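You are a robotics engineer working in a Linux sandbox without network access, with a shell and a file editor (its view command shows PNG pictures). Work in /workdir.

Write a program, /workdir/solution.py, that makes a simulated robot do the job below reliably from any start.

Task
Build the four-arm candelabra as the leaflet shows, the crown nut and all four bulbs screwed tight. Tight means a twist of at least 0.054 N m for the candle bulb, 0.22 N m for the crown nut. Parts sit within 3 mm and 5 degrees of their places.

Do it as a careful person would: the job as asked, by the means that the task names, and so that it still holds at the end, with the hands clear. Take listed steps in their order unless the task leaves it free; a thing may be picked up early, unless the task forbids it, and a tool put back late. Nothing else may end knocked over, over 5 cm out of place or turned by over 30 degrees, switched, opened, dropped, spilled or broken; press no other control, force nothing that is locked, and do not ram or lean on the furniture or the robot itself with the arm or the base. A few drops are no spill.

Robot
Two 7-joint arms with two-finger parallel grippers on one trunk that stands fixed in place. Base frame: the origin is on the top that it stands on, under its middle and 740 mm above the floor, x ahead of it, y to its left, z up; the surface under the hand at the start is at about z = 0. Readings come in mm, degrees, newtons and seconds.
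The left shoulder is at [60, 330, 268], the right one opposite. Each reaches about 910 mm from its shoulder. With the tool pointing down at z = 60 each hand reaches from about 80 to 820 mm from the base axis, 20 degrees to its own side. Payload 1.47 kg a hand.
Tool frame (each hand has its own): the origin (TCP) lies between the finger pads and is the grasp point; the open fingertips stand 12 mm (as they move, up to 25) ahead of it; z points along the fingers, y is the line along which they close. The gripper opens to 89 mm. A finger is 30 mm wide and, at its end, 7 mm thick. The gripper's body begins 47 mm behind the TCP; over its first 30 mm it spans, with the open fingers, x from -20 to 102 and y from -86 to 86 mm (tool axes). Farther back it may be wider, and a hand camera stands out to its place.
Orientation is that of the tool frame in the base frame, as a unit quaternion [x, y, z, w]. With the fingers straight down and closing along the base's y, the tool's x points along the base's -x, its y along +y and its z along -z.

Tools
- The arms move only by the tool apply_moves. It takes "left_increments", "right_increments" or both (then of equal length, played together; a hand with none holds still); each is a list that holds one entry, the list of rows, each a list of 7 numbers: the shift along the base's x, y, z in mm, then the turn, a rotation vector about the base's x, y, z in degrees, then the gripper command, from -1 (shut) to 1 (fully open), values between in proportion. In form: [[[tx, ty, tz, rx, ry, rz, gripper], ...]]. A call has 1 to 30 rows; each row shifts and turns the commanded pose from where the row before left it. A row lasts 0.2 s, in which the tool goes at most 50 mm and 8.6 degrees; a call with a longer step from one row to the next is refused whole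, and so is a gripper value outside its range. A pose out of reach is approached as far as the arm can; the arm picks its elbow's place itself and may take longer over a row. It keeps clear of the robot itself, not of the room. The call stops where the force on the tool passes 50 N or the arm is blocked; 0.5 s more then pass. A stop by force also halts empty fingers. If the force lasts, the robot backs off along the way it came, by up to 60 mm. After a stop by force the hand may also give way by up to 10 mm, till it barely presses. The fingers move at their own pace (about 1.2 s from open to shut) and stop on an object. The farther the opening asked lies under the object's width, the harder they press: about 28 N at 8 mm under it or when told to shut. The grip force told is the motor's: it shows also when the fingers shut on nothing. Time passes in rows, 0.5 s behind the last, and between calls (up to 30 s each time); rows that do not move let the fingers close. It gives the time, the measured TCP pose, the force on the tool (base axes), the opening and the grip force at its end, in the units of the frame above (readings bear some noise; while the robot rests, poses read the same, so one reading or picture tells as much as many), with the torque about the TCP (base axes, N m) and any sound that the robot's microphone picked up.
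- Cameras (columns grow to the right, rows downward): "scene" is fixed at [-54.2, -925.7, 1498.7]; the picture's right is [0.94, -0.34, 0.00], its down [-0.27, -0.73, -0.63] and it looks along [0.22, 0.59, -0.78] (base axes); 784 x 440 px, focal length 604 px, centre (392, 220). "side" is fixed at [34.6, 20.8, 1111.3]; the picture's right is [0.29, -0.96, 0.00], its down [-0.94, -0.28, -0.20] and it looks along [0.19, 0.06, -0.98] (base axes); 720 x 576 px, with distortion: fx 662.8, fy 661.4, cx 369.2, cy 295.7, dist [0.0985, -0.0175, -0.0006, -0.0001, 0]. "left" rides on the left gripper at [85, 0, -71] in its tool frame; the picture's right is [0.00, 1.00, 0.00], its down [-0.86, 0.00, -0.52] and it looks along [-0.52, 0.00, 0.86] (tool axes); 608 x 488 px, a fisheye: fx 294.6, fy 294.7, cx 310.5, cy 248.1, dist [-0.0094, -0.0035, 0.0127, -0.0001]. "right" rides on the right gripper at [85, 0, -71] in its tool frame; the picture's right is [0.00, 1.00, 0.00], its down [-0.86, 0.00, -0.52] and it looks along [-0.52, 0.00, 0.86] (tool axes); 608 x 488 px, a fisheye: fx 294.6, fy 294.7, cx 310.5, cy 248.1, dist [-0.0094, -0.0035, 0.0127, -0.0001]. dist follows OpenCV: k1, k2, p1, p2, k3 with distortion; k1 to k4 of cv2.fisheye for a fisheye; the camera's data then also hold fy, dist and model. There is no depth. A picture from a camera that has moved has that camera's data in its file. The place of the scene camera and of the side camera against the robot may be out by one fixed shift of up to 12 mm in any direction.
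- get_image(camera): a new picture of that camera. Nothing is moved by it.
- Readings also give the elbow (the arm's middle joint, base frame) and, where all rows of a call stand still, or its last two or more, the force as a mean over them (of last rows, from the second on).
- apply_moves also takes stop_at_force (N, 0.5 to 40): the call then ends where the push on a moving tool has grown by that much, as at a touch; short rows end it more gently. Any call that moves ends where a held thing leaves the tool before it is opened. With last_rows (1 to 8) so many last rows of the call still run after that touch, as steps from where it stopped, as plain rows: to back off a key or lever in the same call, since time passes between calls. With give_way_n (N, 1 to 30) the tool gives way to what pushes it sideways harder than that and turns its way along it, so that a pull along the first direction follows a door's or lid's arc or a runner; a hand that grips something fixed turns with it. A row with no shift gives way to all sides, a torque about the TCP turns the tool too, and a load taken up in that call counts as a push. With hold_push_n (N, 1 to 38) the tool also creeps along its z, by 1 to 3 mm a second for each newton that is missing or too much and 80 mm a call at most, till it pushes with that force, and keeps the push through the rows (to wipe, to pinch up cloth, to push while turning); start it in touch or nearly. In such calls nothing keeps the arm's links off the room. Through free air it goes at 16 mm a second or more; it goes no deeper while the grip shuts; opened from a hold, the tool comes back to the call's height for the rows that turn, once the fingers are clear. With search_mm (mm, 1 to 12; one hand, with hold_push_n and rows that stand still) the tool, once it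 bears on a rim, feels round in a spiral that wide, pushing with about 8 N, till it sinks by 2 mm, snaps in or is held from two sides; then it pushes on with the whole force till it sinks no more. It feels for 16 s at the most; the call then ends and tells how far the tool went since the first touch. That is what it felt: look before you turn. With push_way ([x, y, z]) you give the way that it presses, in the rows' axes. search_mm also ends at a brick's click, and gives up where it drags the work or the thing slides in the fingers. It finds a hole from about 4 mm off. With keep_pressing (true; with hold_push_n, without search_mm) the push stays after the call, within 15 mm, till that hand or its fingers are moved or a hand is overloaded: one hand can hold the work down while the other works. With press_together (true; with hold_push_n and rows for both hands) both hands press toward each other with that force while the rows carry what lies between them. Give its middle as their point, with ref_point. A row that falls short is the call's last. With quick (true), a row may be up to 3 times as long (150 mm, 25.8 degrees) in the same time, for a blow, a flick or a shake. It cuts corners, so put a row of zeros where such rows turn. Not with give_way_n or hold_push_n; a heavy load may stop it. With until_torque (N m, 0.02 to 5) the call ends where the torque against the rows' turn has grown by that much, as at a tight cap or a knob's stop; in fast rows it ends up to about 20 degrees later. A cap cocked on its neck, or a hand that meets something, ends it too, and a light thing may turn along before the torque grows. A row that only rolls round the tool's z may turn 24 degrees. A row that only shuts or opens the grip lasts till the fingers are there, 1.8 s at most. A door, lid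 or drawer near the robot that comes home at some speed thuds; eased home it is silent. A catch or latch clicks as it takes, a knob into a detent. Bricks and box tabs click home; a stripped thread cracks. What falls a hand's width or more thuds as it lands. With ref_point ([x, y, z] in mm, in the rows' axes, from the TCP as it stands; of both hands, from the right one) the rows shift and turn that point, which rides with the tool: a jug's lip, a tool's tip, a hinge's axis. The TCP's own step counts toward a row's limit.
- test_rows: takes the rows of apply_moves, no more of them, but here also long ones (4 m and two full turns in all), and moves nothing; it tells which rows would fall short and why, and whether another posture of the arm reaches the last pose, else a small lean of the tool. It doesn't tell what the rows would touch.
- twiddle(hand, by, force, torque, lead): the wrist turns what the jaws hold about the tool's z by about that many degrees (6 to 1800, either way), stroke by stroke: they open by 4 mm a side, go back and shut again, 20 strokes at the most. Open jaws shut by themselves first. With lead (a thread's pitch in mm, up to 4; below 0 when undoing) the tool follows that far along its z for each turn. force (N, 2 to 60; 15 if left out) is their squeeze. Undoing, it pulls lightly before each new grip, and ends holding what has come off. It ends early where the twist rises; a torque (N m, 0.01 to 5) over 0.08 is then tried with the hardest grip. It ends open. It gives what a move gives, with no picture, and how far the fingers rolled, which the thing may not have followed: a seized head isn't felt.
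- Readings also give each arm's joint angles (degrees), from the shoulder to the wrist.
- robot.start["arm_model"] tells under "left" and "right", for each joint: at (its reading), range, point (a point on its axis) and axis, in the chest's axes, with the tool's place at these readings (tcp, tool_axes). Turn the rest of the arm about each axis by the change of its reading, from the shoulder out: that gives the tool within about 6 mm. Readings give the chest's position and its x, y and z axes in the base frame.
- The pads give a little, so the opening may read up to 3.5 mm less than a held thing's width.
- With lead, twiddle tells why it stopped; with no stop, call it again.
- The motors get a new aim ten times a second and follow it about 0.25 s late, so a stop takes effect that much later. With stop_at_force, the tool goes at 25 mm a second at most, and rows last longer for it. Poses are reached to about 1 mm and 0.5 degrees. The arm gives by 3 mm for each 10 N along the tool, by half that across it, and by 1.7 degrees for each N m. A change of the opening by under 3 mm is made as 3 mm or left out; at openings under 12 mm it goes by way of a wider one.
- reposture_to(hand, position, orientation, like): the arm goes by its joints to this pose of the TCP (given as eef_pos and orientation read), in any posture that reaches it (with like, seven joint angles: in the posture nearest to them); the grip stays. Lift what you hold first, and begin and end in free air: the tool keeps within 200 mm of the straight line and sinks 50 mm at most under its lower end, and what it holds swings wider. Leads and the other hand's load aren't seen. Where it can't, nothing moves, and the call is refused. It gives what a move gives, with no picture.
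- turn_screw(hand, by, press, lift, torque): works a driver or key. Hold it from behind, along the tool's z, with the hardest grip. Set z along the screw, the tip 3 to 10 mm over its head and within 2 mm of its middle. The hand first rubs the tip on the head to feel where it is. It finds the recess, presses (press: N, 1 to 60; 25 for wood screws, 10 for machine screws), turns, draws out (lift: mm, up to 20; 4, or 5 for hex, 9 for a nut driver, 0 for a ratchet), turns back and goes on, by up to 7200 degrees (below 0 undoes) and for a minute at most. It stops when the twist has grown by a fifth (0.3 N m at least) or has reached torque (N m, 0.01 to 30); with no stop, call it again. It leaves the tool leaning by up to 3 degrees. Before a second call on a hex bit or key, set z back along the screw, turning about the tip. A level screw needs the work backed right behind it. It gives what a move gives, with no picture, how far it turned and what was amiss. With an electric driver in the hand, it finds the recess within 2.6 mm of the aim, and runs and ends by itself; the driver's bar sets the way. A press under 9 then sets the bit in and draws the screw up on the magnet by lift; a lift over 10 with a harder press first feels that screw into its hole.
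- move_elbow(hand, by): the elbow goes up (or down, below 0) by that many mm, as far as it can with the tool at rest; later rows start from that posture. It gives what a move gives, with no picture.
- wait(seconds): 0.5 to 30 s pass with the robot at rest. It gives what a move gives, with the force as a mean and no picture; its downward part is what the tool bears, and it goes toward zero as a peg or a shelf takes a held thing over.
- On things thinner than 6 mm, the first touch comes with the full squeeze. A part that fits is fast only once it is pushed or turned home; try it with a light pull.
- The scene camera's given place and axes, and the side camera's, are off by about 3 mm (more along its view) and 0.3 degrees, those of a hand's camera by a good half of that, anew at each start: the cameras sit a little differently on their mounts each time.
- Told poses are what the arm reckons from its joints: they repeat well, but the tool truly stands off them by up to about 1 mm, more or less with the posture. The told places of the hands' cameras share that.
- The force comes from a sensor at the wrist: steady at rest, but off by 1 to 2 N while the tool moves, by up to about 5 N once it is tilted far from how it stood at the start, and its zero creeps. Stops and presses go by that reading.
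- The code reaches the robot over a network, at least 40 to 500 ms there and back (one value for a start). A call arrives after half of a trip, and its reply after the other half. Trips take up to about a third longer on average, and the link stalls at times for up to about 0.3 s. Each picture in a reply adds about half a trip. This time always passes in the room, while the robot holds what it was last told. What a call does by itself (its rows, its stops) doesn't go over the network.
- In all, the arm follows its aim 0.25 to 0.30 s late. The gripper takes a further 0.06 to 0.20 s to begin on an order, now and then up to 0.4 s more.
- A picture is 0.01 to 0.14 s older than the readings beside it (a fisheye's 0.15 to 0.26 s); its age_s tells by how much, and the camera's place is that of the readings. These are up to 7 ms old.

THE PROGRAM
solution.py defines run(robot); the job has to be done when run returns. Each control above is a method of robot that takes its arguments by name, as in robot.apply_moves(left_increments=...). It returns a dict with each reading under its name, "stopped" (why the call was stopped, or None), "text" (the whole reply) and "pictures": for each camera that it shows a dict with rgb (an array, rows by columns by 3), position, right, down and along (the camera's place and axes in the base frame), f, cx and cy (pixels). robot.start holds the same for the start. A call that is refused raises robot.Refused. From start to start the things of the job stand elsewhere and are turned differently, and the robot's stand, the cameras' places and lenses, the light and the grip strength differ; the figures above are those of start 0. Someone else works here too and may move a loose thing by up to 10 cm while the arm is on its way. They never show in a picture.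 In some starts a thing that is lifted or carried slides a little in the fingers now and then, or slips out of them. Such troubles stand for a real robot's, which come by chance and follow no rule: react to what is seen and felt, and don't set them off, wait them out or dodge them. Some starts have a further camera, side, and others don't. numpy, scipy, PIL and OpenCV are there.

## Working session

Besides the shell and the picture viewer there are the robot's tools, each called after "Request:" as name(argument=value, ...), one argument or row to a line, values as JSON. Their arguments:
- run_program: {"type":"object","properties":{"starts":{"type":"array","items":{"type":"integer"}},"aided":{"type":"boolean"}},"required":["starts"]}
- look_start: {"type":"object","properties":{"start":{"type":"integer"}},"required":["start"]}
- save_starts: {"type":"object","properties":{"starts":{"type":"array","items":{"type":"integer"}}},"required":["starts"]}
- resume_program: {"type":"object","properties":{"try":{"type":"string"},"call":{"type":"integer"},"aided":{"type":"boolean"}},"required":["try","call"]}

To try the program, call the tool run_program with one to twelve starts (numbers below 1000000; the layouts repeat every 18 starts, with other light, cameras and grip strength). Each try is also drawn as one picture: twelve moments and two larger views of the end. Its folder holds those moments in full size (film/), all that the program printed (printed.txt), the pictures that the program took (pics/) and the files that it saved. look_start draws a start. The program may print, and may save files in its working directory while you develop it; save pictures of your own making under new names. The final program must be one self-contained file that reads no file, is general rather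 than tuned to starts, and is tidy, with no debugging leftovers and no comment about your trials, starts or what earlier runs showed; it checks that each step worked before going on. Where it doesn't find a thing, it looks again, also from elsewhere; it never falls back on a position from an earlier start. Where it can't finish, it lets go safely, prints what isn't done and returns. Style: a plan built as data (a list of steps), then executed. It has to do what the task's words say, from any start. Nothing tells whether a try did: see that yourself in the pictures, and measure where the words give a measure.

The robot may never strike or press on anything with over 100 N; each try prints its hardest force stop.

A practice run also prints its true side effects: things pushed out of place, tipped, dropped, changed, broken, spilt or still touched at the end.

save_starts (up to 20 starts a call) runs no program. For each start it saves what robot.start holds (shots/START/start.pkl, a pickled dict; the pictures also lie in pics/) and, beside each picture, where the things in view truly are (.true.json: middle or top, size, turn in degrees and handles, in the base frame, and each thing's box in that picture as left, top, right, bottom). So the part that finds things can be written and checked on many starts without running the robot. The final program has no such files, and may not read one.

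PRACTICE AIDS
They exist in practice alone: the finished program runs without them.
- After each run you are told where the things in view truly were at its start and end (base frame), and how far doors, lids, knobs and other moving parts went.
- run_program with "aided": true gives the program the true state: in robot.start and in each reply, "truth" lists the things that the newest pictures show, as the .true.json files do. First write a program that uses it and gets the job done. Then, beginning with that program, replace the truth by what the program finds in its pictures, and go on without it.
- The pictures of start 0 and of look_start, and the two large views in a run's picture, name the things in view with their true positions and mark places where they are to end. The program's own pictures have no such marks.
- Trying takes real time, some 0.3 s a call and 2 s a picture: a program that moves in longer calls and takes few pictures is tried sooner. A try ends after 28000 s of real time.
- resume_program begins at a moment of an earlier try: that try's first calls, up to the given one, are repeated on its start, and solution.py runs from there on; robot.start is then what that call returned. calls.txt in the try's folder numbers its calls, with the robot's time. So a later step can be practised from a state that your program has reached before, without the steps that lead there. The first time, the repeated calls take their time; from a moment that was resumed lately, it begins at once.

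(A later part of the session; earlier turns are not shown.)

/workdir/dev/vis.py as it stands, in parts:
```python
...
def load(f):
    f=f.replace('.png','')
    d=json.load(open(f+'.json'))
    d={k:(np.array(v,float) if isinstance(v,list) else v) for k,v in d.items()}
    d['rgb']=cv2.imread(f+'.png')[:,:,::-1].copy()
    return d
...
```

```bash
cd /workdir; ls; ls runs/008_start0; cat runs/008_start0/log.txt | cut -c1-260 | head -120
```

```text
dev
dump.py
pics
runs
shots
solution.py
start0
v
calls.txt
film
film.png
log.txt
pics
pics.pkl
printed.txt
solution.py
from [0, 0, 30] cmd [ 324.7 -109.8   80. ] eef-cmd [-0.3  0.2  0.8] cam-cmd [ 0.76 -0.51  0.95] nut [272.24 -80.36]
from [30, 0, 0] cmd [ 324.7 -109.8   80. ] eef-cmd [ 0.3 -0.2  0.6] cam-cmd [ 1.58 -0.51  0.67] nut [271.53 -80.31]
from [-30, 0, 0] cmd [ 324.7 -109.8   80. ] eef-cmd [-0.1  0.   0.6] cam-cmd [ 0.89 -0.44  0.96] nut [272.16 -80.06]
from [0, 30, 0] cmd [ 324.7 -109.8   80. ] eef-cmd [-0.   0.7  0. ] cam-cmd [ 1.35  0.2  -0.14] nut [272.11 -80.43]
from [0, -30, 0] cmd [ 324.7 -109.8   80. ] eef-cmd [0.2 0.8 0.4] cam-cmd [1.65 0.12 0.24] nut [271.79 -80.51]
from [0, 0, -10] cmd [ 324.7 -109.8   80. ] eef-cmd [0.5 0.8 0. ] cam-cmd [1.85 0.21 0.25] nut [271.54 -80.47]
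ramp cmd [ 324.9 -109.6   80. ] eef-cmd [ 0.2  0.6 -0.1] cam-cmd [ 1.64 -0.1   0.15] nut [271.85 -80.19]
ramp cmd [ 325.1 -109.4   80. ] eef-cmd [ 0.   0.4 -0.1] cam-cmd [ 1.44 -0.3   0.15] nut [272.05 -79.99]
ramp cmd [ 325.3 -109.2   80. ] eef-cmd [-0.2  0.2 -0.1] cam-cmd [ 1.24 -0.5   0.15] nut [272.28 -79.79]
ramp cmd [ 325.5 -109.    80. ] eef-cmd [0.  0.9 0. ] cam-cmd [1.27 0.09 0.09] nut [272.13 -80.54]
ramp cmd [ 325.3 -109.2   80. ] eef-cmd [0.2 1.1 0.1] cam-cmd [1.47 0.29 0.09] nut [271.92 -80.74]
ramp cmd [ 325.1 -109.4   80. ] eef-cmd [0.  0.3 0.2] cam-cmd [ 1.34 -0.3   0.15] nut [272.06 -80.  ]
ramp cmd [ 324.7 -109.8   80. ] eef-cmd [0.4 0.7 0.1] cam-cmd [1.74 0.1  0.15] nut [271.68 -80.4 ]
nut grip 359.9 p [272.  -79.4  31.6] ypr [-30.   -0.1  -0.2] F [ 0.3 -0.4  0. ] M [0.01 0.07 0.02] w 28.8 27.7 j7 -100.6 
lift 362.2 p [272.7 -79.6 220.6] ypr [-30.   -0.1  -0.2] F [ 0.3  0.4 -1.2] M [-0.06  0.05  0.01] w 28.8 28.2 j7 -106.6 
touch 369.3 p [328.2  80.5 141.6] ypr [-30.   -0.1  -0.2] F [0.5 0.5 0.1] M [-0.03  0.04  0.01] w 28.8 28.4 j7 -89.4 {'stopped': "stopped in row 11 (right hand): the force on the tool changed by as much as was asked; the commanded pose now lies on the row's li
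search 386.8 p [329.8  78.9 140.2] ypr [-30.7   0.1   0.3] F [1.2 1.3 2.2] M [-0.02  0.03  0.  ] w 28.8 27.4 j7 -89.0 {'the right tool went since the first touch': [1.4, -1.7, -1.4]}
turn 388.9 p [329.   79.1 139.7] ypr [-120.2    0.2   -0.1] F [-1.2 -0.6  2.8] M [-0.01  0.07  0.03] w 28.8 27.8 j7 -0.8 
turn 390.8 p [328.9  79.4 140.5] ypr [150.1  -0.2  -0.2] F [-0.6  0.1  2. ] M [-0.01  0.08  0.03] w 28.8 27.9 j7 87.8 
turn 392.7 p [329.2  79.3 139.5] ypr [59.9 -0.1  0.2] F [-0.9 -0.4  2.7] M [-0.04  0.11  0.04] w 28.8 27.8 j7 176.8 
twiddle 409.7 p [329.3  79.6 136.7] ypr [-120.5    0.1    0.1] F [0.  0.3 0.1] M [-0.04  0.01  0.01] w 0.0 21.7 j7 -1.5 {'stopped': 'the grip shut on nothing', 'fingers rolled': 0.0, 'strokes': 0}
['fingers rolled: 0.0', 'strokes: 0', 'stopped: the grip shut on nothing']
twiddle 411.9 p [329.3  79.6 136.7] ypr [-120.5    0.1    0.1] F [ 0.1  0.5 -0.1] M [-0.07  0.01  0.01] w 0.0 21.5 j7 -1.5 {'stopped': 'the jaws are shut, and hold nothing', 'fingers rolled': 0.0, 'strokes': 0}
['fingers rolled: 0.0', 'strokes: 0', 'stopped: the jaws are shut, and hold nothing']
twiddle 414.1 p [329.3  79.6 136.7] ypr [-120.5    0.1    0.1] F [0.2 0.4 0. ] M [-0.07  0.03  0.02] w 0.0 21.6 j7 -1.5 {'stopped': 'the jaws are shut, and hold nothing', 'fingers rolled': 0.0, 'strokes': 0}
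['fingers rolled: 0.0', 'strokes: 0', 'stopped: the jaws are shut, and hold nothing']
twiddle 416.3 p [329.3  79.6 136.7] ypr [-120.5    0.1    0.1] F [0.2 0.4 0. ] M [-0.05  0.03  0.01] w 0.0 22.2 j7 -1.5 {'stopped': 'the jaws are shut, and hold nothing', 'fingers rolled': 0.0, 'strokes': 0}
['fingers rolled: 0.0', 'strokes: 0', 'stopped: the jaws are shut, and hold nothing']
```

```bash
cd /workdir; cat dev/core.py; cat dev/hand0.py; sed -n '/^def run/,$p' solution.py
```

```text
import cv2
import numpy as np
from scipy.spatial.transform import Rotation

UP = np.array([0.0, 0.0, 1.0])
CAMERA_AT = np.array([85.0, 0.0, -70.4])
CAMERA_AXES = np.array([[0, -0.8559, -0.5171], [1, 0, 0], [0, -0.5171, 0.8559]])


def turn(vector):
    return Rotation.from_rotvec(vector, degrees=True).as_matrix()


def turn_of(matrix):
    return Rotation.from_matrix(matrix).as_rotvec(degrees=True)


def spin(angle):
    return turn([0, 0, angle])


def way(angle):
    angle = np.radians(angle)
    return np.stack([np.cos(angle), np.sin(angle), 0 * angle], -1)


def bearing(v):
    return np.degrees(np.arctan2(v[1], v[0]))


def unit(v):
    return v / (np.linalg.norm(v, axis=-1, keepdims=True) + 1e-12)


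class View:
    def __init__(self, picture, mount):
        told = np.array([picture["right"], picture["down"], picture["along"]]).T
        self.R = Rotation.from_matrix(told @ CAMERA_AXES.T).as_matrix()
        self.p = np.array(picture["position"]) - self.R @ CAMERA_AT
        self.rgb = picture["rgb"]
        self.focal = np.array([picture["f"], picture.get("fy", picture["f"])])
        self.centre = np.array([picture["cx"], picture["cy"]])
        self.dist = np.array(picture["dist"])
        self.mount = np.array(mount, float)

    @property
    def eye(self):
        return self.p + self.R @ (CAMERA_AT + self.mount[:3])

    @property
    def axes(self):
        return self.R @ turn(self.mount[3:]) @ CAMERA_AXES

    def stretch(self, angle):
        return np.polyval(np.r_[self.dist[::-1], 1], angle ** 2)

    def pixels(self, points):
        q = (points - self.eye) @ self.axes
        r = np.hypot(q[..., 0], q[..., 1]) + 1e-9
        angle = np.arctan2(r, q[..., 2])
        return q[..., :2] * (angle * self.stretch(angle) / r)[..., None] * self.focal + self.centre

    def rays(self, pixels):
        q = (np.asarray(pixels, float) - self.centre) / self.focal
        r = angle = np.linalg.norm(q, axis=-1) + 1e-9
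        for _ in range(8):
            angle = r / self.stretch(angle)
        return np.concatenate([q * (np.sin(angle) / r)[..., None], np.cos(angle)[..., None]], -1) @ self.axes.T

    def on_level(self, pixels, z):
        d = self.rays(pixels)
        return self.eye + d * ((z - self.eye[2]) / np.minimum(d[..., 2], -1e-3))[..., None]

    def sample(self, image, pixels, outside=0):
        flat = pixels.reshape(-1, pixels.shape[-2], 2).astype(np.float32)
        got = cv2.remap(image, flat, None, cv2.INTER_LINEAR, borderMode=cv2.BORDER_CONSTANT, borderValue=(outside,) * 4)
        return got.reshape(pixels.shape[:-1] + image.shape[2:])


DARK = np.array([-0.58, -0.58, -0.58])
BRIGHT = -DARK
ANY = np.zeros(3)


def edge(points, tangent, outward, tint):
    return np.concatenate(np.broadcast_arrays(points, tangent, outward, tint), -1).reshape(-1, 12)


def line(a, b, outward, tint, n=8):
    a, b = np.array(a, float), np.array(b, float)
    return edge(np.linspace(a, b, n), unit(b - a), np.array(outward, float), tint)


def ring(radius, z, tint, n=48, centre=(0, 0, 0)):
    angles = np.arange(n) * 360 / n
    return edge(radius * way(angles) + z * UP + centre, way(angles + 90), way(angles), tint)


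def find_edges(view, at, normal, tint, reach):
    steps = np.arange(-reach - 1.5, reach + 1.51, 0.5)
    side = normal[:, ::-1] * [1, -1]
    grid = at[:, None] + normal[:, None] * steps[:, None]
    image = view.rgb.astype(np.float32)
    profile = sum(view.sample(image, grid + k * side[:, None]) for k in (-1, 0, 1)) / 3
    fall = profile[:, :-4] + profile[:, 1:-3] - profile[:, 3:-1] - profile[:, 4:]
    steps = steps[2:-2]
    signed = np.einsum("nsc,nc->ns", fall, tint)
    score = np.where(tint.any(1)[:, None], signed, np.linalg.norm(fall, axis=2)) / 3
    peak = (score[:, 1:-1] >= score[:, :-2]) & (score[:, 1:-1] >= score[:, 2:])
    best = 1 + np.argmax(peak * score[:, 1:-1] * (1 - 0.4 * (steps[1:-1] / reach) ** 2), axis=1)
    n = np.arange(len(at))
    a, b, c = score[n, best - 1], score[n, best], score[n, best + 1]
    shift = steps[best] + 0.5 * np.clip(0.5 * (c - a) / np.maximum(2 * b - a - c, 1e-6), -0.5, 0.5)
    return shift, np.where(peak[n, best - 1], b, 0)


def measure(view, outline, reach):
    at = view.pixels(outline[:, :3])
    along = unit(view.pixels(outline[:, :3] + 0.1 * outline[:, 3:6]) - at)
    normal = along[:, ::-1] * [1, -1]
    normal *= np.sign(np.sum(normal * (view.pixels(outline[:, :3] + 0.1 * outline[:, 6:9]) - at), 1, keepdims=True) + 1e-12)
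    shift, strength = find_edges(view, at, normal, outline[:, 9:], reach)
    return at + normal * shift[:, None], normal, strength


def placed(outline, R, p):
    return np.hstack([outline[:, :3] @ R.T + p, outline[:, 3:6] @ R.T, outline[:, 6:9] @ R.T, outline[:, 9:]])


def solve(residuals, x, prior, rounds=4, scale=0.4):
    for _ in range(rounds):
        r = residuals(x)
        J = np.stack([(residuals(x + d) - r) / 0.01 for d in 0.01 * np.eye(len(x))], 1)
        w = 1 / (1 + (r / scale) ** 2) / (3 * scale) ** 2
        mean, spread = prior
        H = J.T @ (J * w[:, None]) + np.diag(1 / spread ** 2)
        x = x - np.linalg.solve(H, J.T @ (w * r) + (x - mean) / spread ** 2)
    return x


def finger_outline(g=(16.5,51.13,9.08,10.5,-14.06,44.4)):
    xa,ya,tip,zc,xd,yi=g;o=[]
    for s in(1,-1):
        o+=[line([xa,s*ya,tip-13],[xa,s*ya,tip-2],[0,s,0],DARK,10),
            line([xa,s*(ya-4),tip],[xa,s*(ya-1.3),tip],[0,0,1],DARK,5),
            line([-10,s*yi,zc],[10,s*yi,zc],[0,0,1],DARK,12),
            line([xd,s*yi,zc-30],[xd,s*yi,zc-5],[0,-s,0],DARK,12)]
    return np.vstack(o)


def hub_outline(g=(21,5,34)):
    r,h,R=g
    sides = [line([r + h * u[0] - 3.3 * t[0], h * u[1] - 3.3 * t[1], 0], [r + h * u[0] + 3.3 * t[0], h * u[1] + 3.3 * t[1], 0], u, DARK, 4)
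             for u, t in zip(way(np.arange(4) * 90), way(np.arange(4) * 90 + 90))]
    return np.vstack([placed(np.vstack(sides), spin(90 * k), 0) for k in range(4)] + [ring(R, 0, ANY)])

import pickle
LOG = open('log.txt','w')
np.set_printoptions(suppress=True,precision=2,linewidth=170)
def say(*a): print(*a, file=LOG, flush=True)
PICS=[]
DOWN = np.diag([-1.0, 1.0, -1.0])
MOUNT={'right':[-2.2,2.3,3.05,.2,-.24,.03],'left':[.15,.52,1.15,-.13,-.05,0]}

class Hand:
    def __init__(self, robot, side):
        self.robot, self.side = robot, side
        self.state = robot.start if side+'_width' in robot.start else robot.wait(seconds=.5)
        self.opening = min(89,self.read('width'))
        self.sync()
        self.mount=MOUNT[side]
    def read(self, name): return np.array(self.state[f"{self.side}_{name}"], float)
    def sync(self):
        self.p = self.read('eef_pos'); self.R = Rotation.from_quat(self.read('orientation')).as_matrix()
    def yaw_at(self,R,p):
        shoulder=np.array([60,330 if self.side=='left' else -330,0])
        head=bearing(p-shoulder); y=bearing((R@DOWN)[:,1])-90
        return head+((y-head+35)%360-35 if self.side=='left' else (y-head-35)%360+35-360)
    def show(self,tag):
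        l=self.state;h=self.side
        e=Rotation.from_matrix(Rotation.from_quat(self.read('orientation')).as_matrix()@DOWN).as_euler('ZYX',degrees=True)
        extra={k:v for k,v in l.items() if not k.startswith(('left_','right_','chest')) and k not in('text','time','pictures','truth') and v is not None and 'joints allow' not in k and not k.startswith('stopped in')}
        say(tag,l['time'],'p',self.read('eef_pos'),'ypr',e.round(1),'F',self.read('wrist_force'),'M',self.read('moment'),'w',l[h+'_width'],l[h+'_grasp_force'],'j7',l[h+'_joint angles'][6],str(extra)[:330] if extra else '')
    def play(self, steps, **options):
        rows=[[float(v) for v in s]+[self.opening/44.5-1] for s in steps]
        self.state=self.robot.apply_moves(**{self.side+'_increments':[rows]},**options)
        for s in steps:
            self.p=self.p+s[:3]; self.R=turn(s[3:])@self.R
        if self.state['stopped'] or 'hold_push_n' in options or 'give_way_n' in options: self.sync()
        return not self.state['stopped']
    def go(self,p=None,yaw=None,lean=None,step=40,rest=0,astep=8,by=None,**options):
        p0,R0=self.p,self.R; y0=self.yaw_at(R0,p0); l0=turn_of(spin(-y0)@R0@DOWN)
        p=p0 if p is None else np.array(p,float)
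        y1=self.yaw_at(spin(y0 if yaw is None else yaw)@DOWN,p); l1=l0 if lean is None else np.array([0,-lean,0.])
        if by is not None: y1=y0+by
        n=int(max(1,np.ceil(np.linalg.norm(p-p0)/step),np.ceil((abs(y1-y0)+np.linalg.norm(l1-l0))/astep)))
        q,Q,steps=p0,R0,[]
        for t in np.arange(1,n+1)/n:
            d=np.round(p0+t*(p-p0)-q,1); w=np.round(turn_of(spin(y0+t*(y1-y0))@turn(l0+t*(l1-l0))@DOWN@Q.T),1)
            q,Q=q+d,turn(w)@Q; steps.append(np.r_[d,w])
        steps+=[np.zeros(6)]*rest
        for k in range(0,len(steps),30):
            if not self.play(steps[k:k+30],**options): return False
        return True
    def grip(self,w):
        self.opening=w; self.play([np.zeros(6)])
    def look(self):
        c=self.robot.get_image(camera=self.side)['pictures'][self.side]
        PICS.append((self.side,{k:v for k,v in self.state.items() if k not in('pictures','truth')},c,self.p.copy(),self.R.copy()))
        v=View(c,self.mount); v.p=self.p.copy(); v.R=self.R.copy()
        return v
    def call(self,name,**k):
        self.state=getattr(self.robot,name)(hand=self.side,**k); self.sync(); self.opening=min(89,float(self.read('width')))

def circ(V,x0,tint,sz=3):
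    x0=np.array(x0,float);x=x0.copy();sp=np.array([5,5,sz,.3])
    o=lambda x:ring(x[3],x[2],tint,centre=[x[0],x[1],0])
    for reach in(8,4,2,2):
        M=[measure(v,o(x),reach) for v in V]
        x=solve(lambda x:np.concatenate([np.sum((v.pixels(o(x)[:,:3])-at)*n,1)*(st>5) for v,(at,n,st) in zip(V,M)]),x,(x0,sp),3,.4 if reach<4 else reach/4)
    return x
def run(robot):
    L,R=Hand(robot,'left'),Hand(robot,'right')
    BR=np.array([0,.7,-.7])
    R.go([300,-80,260],-30,0)
    N=np.array([272.7,-79.8,0]); P=N+60*way(-30)+[0,0,80]
    def m(tag):
        v=R.look(); say(tag,'cmd',R.p,'eef-cmd',R.read('eef_pos')-R.p,'cam-cmd',View(PICS[-1][2],R.mount).p-R.p,'nut',circ([v],[*N[:2],2.5,29.35],BR,.001)[:2])
    for d in ([0,0,30],[30,0,0],[-30,0,0],[0,30,0],[0,-30,0],[0,0,-10]):
        R.go(P+d); R.go(P,rest=2); m('from %s'%d)
    for d in (.2,.4,.6,.8,.6,.4,0):
        R.go(P+[d,d,0],rest=2); m('ramp')
    R.go(N+[0,0,100]); R.grip(50); v=R.look()
    R.go(N+[0,0,31],step=10,rest=1); R.look(); R.grip(0); R.show('nut grip'); R.look()
    R.go(N+[0,0,220],rest=2); R.show('lift'); R.look()
    S=np.array([328.1,79.9,0])
    R.go(S+[0,0,220],-30,rest=2); R.look()
    R.go(S+[0,0,150],rest=2); R.look()
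    R.go(S+[0,0,125],step=1,stop_at_force=3); R.show('touch'); R.look()
    R.play([np.zeros(6)]*3,hold_push_n=5,search_mm=3); R.show('search'); R.look()
    for k in range(3):
        R.go(by=-90,astep=15,hold_push_n=4,until_torque=.15); R.show('turn')
    for k in range(4):
        R.call('twiddle',by=720,lead=1.25,torque=.3); R.show('twiddle'); say(R.state['text'].split('\n')[-3:])
        if 'twist' in R.state['text']: break
    R.grip(50); R.go(S+[0,0,230],rest=2); R.look()
    pickle.dump(PICS,open('pics.pkl','wb'))
```

```bash
cd /workdir; ls runs/008_start0/pics; cat dev/mont.py; cat dev/dv.py; python3 dev/mont.py v/m.png 4 0.7 $(ls runs/008_start0/pics/*.png | tail -8)
```

```text
224_right.json
224_right.png
227_right.json
227_right.png
230_right.json
230_right.png
233_right.json
233_right.png
236_right.json
236_right.png
239_right.json
239_right.png
241_right.json
241_right.png
243_right.json
243_right.png
246_right.json
246_right.png
248_right.json
248_right.png
250_right.json
250_right.png
252_right.json
252_right.png
254_right.json
254_right.png
257_right.json
257_right.png
259_right.json
259_right.png
261_right.json
261_right.png
263_right.json
263_right.png
265_right.json
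265_right.png
268_right.json
268_right.png
270_right.json
270_right.png
273_right.json
273_right.png
284_right.json
284_right.png
import sys,cv2,numpy as np
# usage: mont.py out cols scale [rot] files...
out=sys.argv[1];cols=int(sys.argv[2]);sc=float(sys.argv[3]);fs=sys.argv[4:]
rot=False
if fs[0]=='rot': rot=True;fs=fs[1:]
ims=[]
for f in fs:
    im=cv2.imread(f)
    if rot: im=im[::-1,::-1].copy()
    im=cv2.resize(im,None,fx=sc,fy=sc,interpolation=cv2.INTER_CUBIC if sc>=1 else cv2.INTER_AREA)
    cv2.putText(im,f.split('/')[-1],(5,15),0,0.5,(0,255,0),1);ims.append(im)
h=max(i.shape[0] for i in ims);w=max(i.shape[1] for i in ims)
R=(len(ims)+cols-1)//cols
M=np.zeros((R*h,cols*w,3),np.uint8)
for k,i in enumerate(ims): M[k//cols*h:k//cols*h+i.shape[0],k%cols*w:k%cols*w+i.shape[1]]=i
cv2.imwrite(out,M)
import sys;sys.path.insert(0,'/workdir/dev')
import pickle,json,glob,cv2,numpy as np
np.set_printoptions(suppress=True,precision=2,linewidth=170)
def loadpic(f):
    f=f.replace('.png','');d=json.load(open(f+'.json'));d['rgb']=cv2.imread(f+'.png')[:,:,::-1].copy();return d
def tile(ims,cols):
    h=max(i.shape[0] for i in ims);w=max(i.shape[1] for i in ims);R=(len(ims)+cols-1)//cols
    M=np.zeros((R*h,cols*w,3),np.uint8)
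    for k,i in enumerate(ims): M[k//cols*h:k//cols*h+i.shape[0],k%cols*w:k%cols*w+i.shape[1]]=i
    return M
def overlay(v,sets,size=400,pad=12,gamma=1,box=None):
    allp=np.vstack([s[0] for s in sets]) if box is None else np.array(box)
    lo,hi=allp.min(0)-pad,allp.max(0)+pad;c=(lo+hi)/2;s=size/max(hi-lo)
    M=np.array([[-s,0,size/2+s*c[0]],[0,-s,size/2+s*c[1]]])
    im=cv2.warpAffine((255*(v.rgb[:,:,::-1]/255.)**gamma).astype(np.uint8),M,(size,size),flags=cv2.INTER_CUBIC)
    for p,col in sets:
        for q in p@M[:,:2].T+M[:,2]: cv2.circle(im,tuple((q*8).round().astype(int).tolist()),10,col,-1,cv2.LINE_AA,3)
    return im
def rect(v,o,ex,ey,xr,yr,s=8,grid=10,gamma=1):
    X,Y=np.meshgrid(np.arange(xr[0],xr[1],1/s),np.arange(yr[1],yr[0],-1/s))
    uv=v.pixels(np.array(o,float)+X[...,None]*np.array(ex)+Y[...,None]*np.array(ey)).astype(np.float32)
    im=cv2.remap((255*(v.rgb[:,:,::-1]/255.)**gamma).astype(np.uint8),uv[...,0],uv[...,1],cv2.INTER_CUBIC)
    if grid:
        o2=im.copy()
        for x in range(int(np.ceil(xr[0]/grid))*grid,int(xr[1]),grid):
            px=int(round((x-xr[0])*s));cv2.line(o2,(px,0),(px,im.shape[0]),(0,255,0),1);cv2.putText(im,str(x),(px+2,12),0,.4,(255,255,255),1)
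        for y in range(int(np.ceil(yr[0]/grid))*grid,int(yr[1]),grid):
            py=int(round((yr[1]-y)*s));cv2.line(o2,(0,py),(im.shape[1],py),(0,255,0),1);cv2.putText(im,str(y),(2,py-2),0,.4,(255,255,255),1)
        im=cv2.addWeighted(im,.7,o2,.3,0)
    return im
def side(v,o,xr,yr,s=8,grid=10,gamma=1):
    d=np.array([o[0],o[1],0.])-v.eye;d[2]=0;d/=np.linalg.norm(d)
    return rect(v,[o[0],o[1],0],[d[1],-d[0],0],[0,0,1],xr,yr,s,grid,gamma)
```

View /workdir/v/m.png

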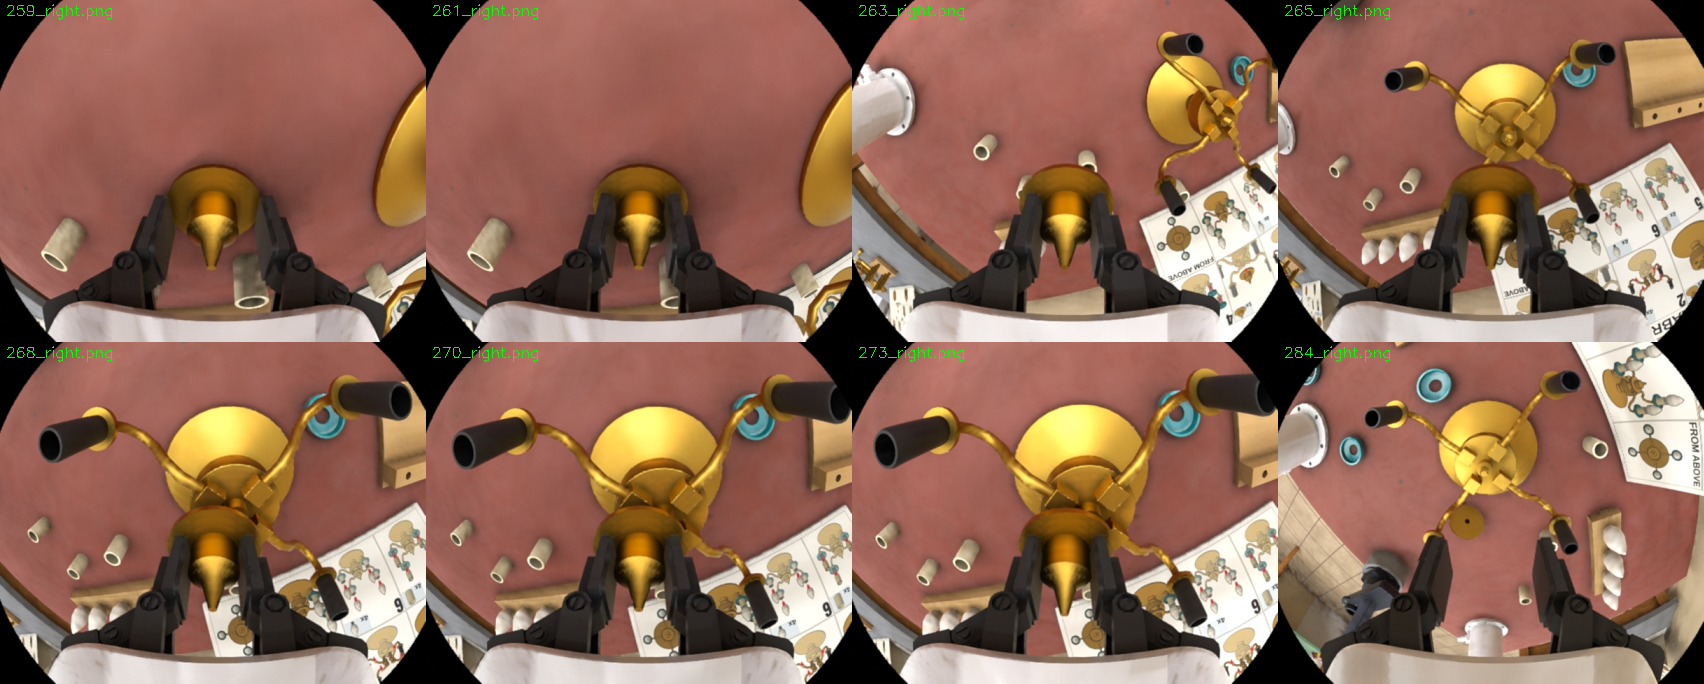

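View /workdir/runs/008_start0/film.png

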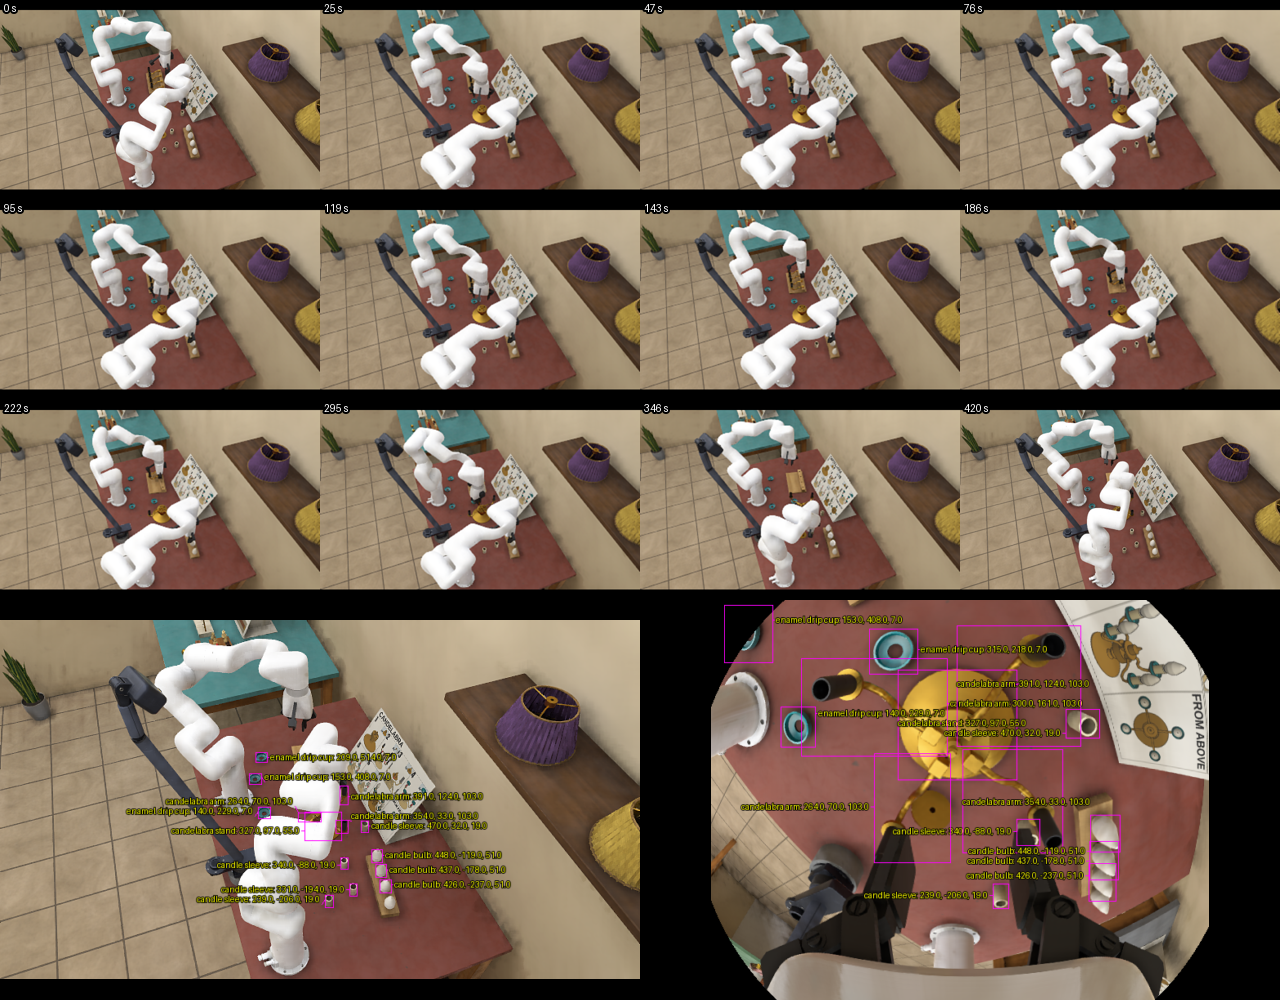

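```bash
cd /workdir; sed -n '178,200p' runs/008_start0/calls.txt | cut -c1-250; cat runs/008_start0/printed.txt | head; tail -8 runs/007_start0/calls.txt | cut -c1-200; tail -5 runs/007_start0/log.txt | cut -c1-250; ls runs/007_start0/pics | tail -6;  python3 dev/mont.py v/m.png 4 0.7 $(ls runs/007_start0/pics/*.png | tail -2) runs/008_start0/pics/224_right.png runs/008_start0/pics/257_right.png
```

```text
178 309.9 s get_image
179 310.1 s get_image
180 311.5 s apply_moves
181 313.2 s apply_moves
182 313.4 s get_image
183 318.3 s apply_moves
184 320.7 s apply_moves
185 323.6 s apply_moves
186 326.7 s apply_moves
187 328.2 s apply_moves
188 329.5 s apply_moves
189 329.6 s get_image
190 330.6 s apply_moves
191 331.9 s apply_moves
192 332.0 s get_image
193 333.1 s apply_moves
194 334.4 s apply_moves
195 334.7 s get_image
196 335.6 s apply_moves
197 336.9 s apply_moves
198 337.1 s get_image
199 338.0 s apply_moves
200 339.3 s apply_moves
179 310.1 s get_image
180 311.5 s apply_moves
181 313.2 s apply_moves
182 313.4 s get_image
183 318.3 s apply_moves
184 320.7 s apply_moves
185 323.6 s apply_moves
186 323.7 s get_image
search left t 309.8 p [318.1, 107.3, 109.7] ypr [-72.3  -0.5   0.5] F [-0.5, 0.8, 0.4] M [-0.08, -0.07, -0.01] w 14.0 gf 27.9 q [26.8, -14.4, 14.5, 153.4, 5.3, 40.0, 144.6] stop stopped in row 3 (left hand): it sank and bears again, or is held from t
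['the left tool went since the first touch: [-0.8, 0.1, 0.1]']
open left t 311.5 p [318.1, 107.2, 109.6] ypr [-72.4  -0.6   0.6] F [-0.3, 0.6, 0.2] M [-0.09, -0.04, 0.0] w 26.5 gf 0.0 q [26.9, -14.4, 14.5, 153.4, 5.3, 40.0, 144.6] stop None
up left t 313.2 p [317.9, 107.1, 209.6] ypr [-72.3  -0.6   0.6] F [0.2, 0.4, 0.0] M [-0.07, 0.03, -0.01] w 26.5 gf 0.0 q [26.5, -25.5, 13.3, 144.1, 6.3, 60.1, 143.1] stop None
view right t 323.6 p [224.8, 20.3, 206.0] ypr [ 30.1 -30.    0.1] F [0.8, -0.4, -1.0] M [0.1, 0.04, 0.06] w 88.8 gf 0.1 q [47.1, -31.6, 25.0, 157.2, -13.2, 29.4, -128.4] stop None
211_left.json
211_left.png
215_left.json
215_left.png
219_right.json
219_right.png
```

View /workdir/v/m.png

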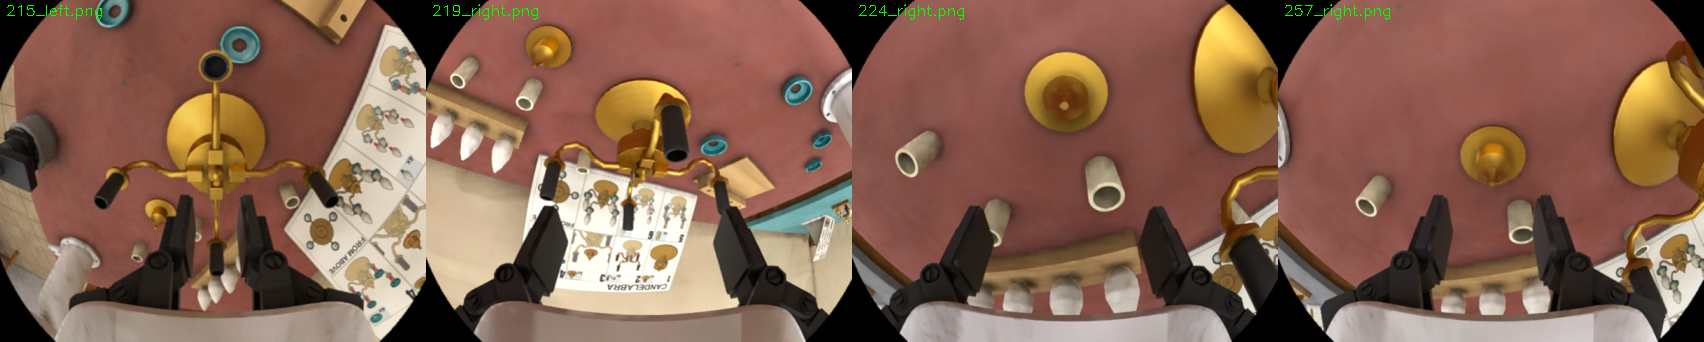

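```bash
cd /workdir; python3 dev/mont.py v/m.png 4 0.6 runs/008_start0/pics/{230,233,236,239}_right.png; cat dump.py; python3 - <<'E'
import json
d=json.load(open('shots/0/pics/000_scene.true.json')) if False else None
import glob
for f in sorted(glob.glob('shots/0/pics/*.true.json'))[:1]:
    print(f); d=json.load(open(f)); 
    for t in (d if isinstance(d,list) else d.get('things',d)): print(str(t)[:200])
E
```

```text
import json,glob,pickle,sys
for s in map(int,sys.argv[1:]):
    d=pickle.load(open(f'shots/{s}/start.pkl','rb'))
    T={}
    for f in glob.glob(f'shots/{s}/pics/*.true.json'):
        for t in json.load(open(f))['things']:
            T[(t['name'],tuple(t['centre']))]=t
    print('== start',s,list(d['pictures']),d['left_eef_pos'],d['right_eef_pos'],d['chest position'], d['arm_model']['left']['point'][0], d['arm_model']['right']['point'][0])
    for k in sorted(T):
        t=T[k]; print('  ',t['name'],t['centre'],t['size'],t['yaw'],t['tilt'],t['foot_top_z'],{a:b for a,b in t.items() if a not in('name','centre','size','yaw','tilt','foot_top_z','box')} or '')
shots/0/pics/000_left.true.json
{'name': 'candelabra stand', 'centre': [327.0, 80.0, 55.0], 'size': [144.0, 144.0, 110.0], 'yaw': -72.0, 'tilt': 0, 'foot_top_z': [0.0, 110.0], 'box': [134, 45, 253, 164]}
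{'name': 'candelabra arm', 'centre': [408.0, 494.0, 54.0], 'size': [109.0, 28.0, 84.0], 'yaw': 169.0, 'tilt': 2, 'foot_top_z': [10.0, 99.0], 'box': [472, 134, 541, 217]}
{'name': 'enamel drip cup', 'centre': [209.0, 514.0, 7.0], 'size': [46.0, 49.0, 14.0], 'yaw': -101.0, 'tilt': 0, 'foot_top_z': [0.0, 14.0], 'box': [489, 17, 535, 66]}
{'name': 'candle sleeve', 'centre': [470.0, 32.0, 19.0], 'size': [26.0, 26.0, 38.0], 'yaw': -80.0, 'tilt': 0, 'foot_top_z': [0.0, 38.0], 'box': [160, 194, 186, 222]}
{'name': 'candelabra arm', 'centre': [396.0, 435.0, 54.0], 'size': [109.0, 28.0, 84.0], 'yaw': 169.0, 'tilt': 2, 'foot_top_z': [10.0, 99.0], 'box': [439, 120, 510, 208]}
{'name': 'enamel drip cup', 'centre': [153.0, 408.0, 7.0], 'size': [46.0, 49.0, 14.0], 'yaw': -115.0, 'tilt': 0, 'foot_top_z': [0.0, 14.0], 'box': [423, -37, 476, 10]}
{'name': 'candle sleeve', 'centre': [340.0, -88.0, 19.0], 'size': [26.0, 26.0, 38.0], 'yaw': -114.0, 'tilt': 0, 'foot_top_z': [0.0, 38.0], 'box': [78, 121, 109, 146]}
{'name': 'candelabra arm', 'centre': [385.0, 377.0, 54.0], 'size': [109.0, 28.0, 84.0], 'yaw': 169.0, 'tilt': 2, 'foot_top_z': [10.0, 99.0], 'box': [401, 106, 469, 197]}
{'name': 'enamel drip cup', 'centre': [140.0, 229.0, 7.0], 'size': [46.0, 49.0, 14.0], 'yaw': -115.0, 'tilt': 0, 'foot_top_z': [0.0, 14.0], 'box': [286, -57, 329, -22]}
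{'name': 'candle sleeve', 'centre': [331.0, -194.0, 19.0], 'size': [26.0, 26.0, 38.0], 'yaw': -91.0, 'tilt': 0, 'foot_top_z': [0.0, 38.0], 'box': [35, 127, 64, 152]}
{'name': 'candelabra arm', 'centre': [373.0, 318.0, 54.0], 'size': [109.0, 28.0, 84.0], 'yaw': 169.0, 'tilt': 2, 'foot_top_z': [10.0, 99.0], 'box': [361, 93, 419, 185]}
{'name': 'enamel drip cup', 'centre': [315.0, 218.0, 7.0], 'size': [46.0, 49.0, 14.0], 'yaw': -85.0, 'tilt': 0, 'foot_top_z': [0.0, 14.0], 'box': [278, 69, 319, 107]}
{'name': 'candle sleeve', 'centre': [239.0, -206.0, 19.0], 'size': [26.0, 26.0, 38.0], 'yaw': -80.0, 'tilt': 0, 'foot_top_z': [0.0, 38.0], 'box': [18, 68, 55, 105]}
{'name': 'candle bulb', 'centre': [448.0, -119.0, 51.0], 'size': [35.0, 35.0, 86.0], 'yaw': 79.0, 'tilt': 0, 'foot_top_z': [8.0, 94.0], 'box': [66, 195, 97, 223]}
{'name': 'candle bulb', 'centre': [437.0, -178.0, 51.0], 'size': [35.0, 35.0, 86.0], 'yaw': 79.0, 'tilt': 0, 'foot_top_z': [8.0, 94.0], 'box': [41, 192, 72, 220]}
{'name': 'candle bulb', 'centre': [426.0, -237.0, 51.0], 'size': [35.0, 35.0, 86.0], 'yaw': 79.0, 'tilt': 0, 'foot_top_z': [8.0, 94.0], 'box': [20, 189, 50, 216]}
```

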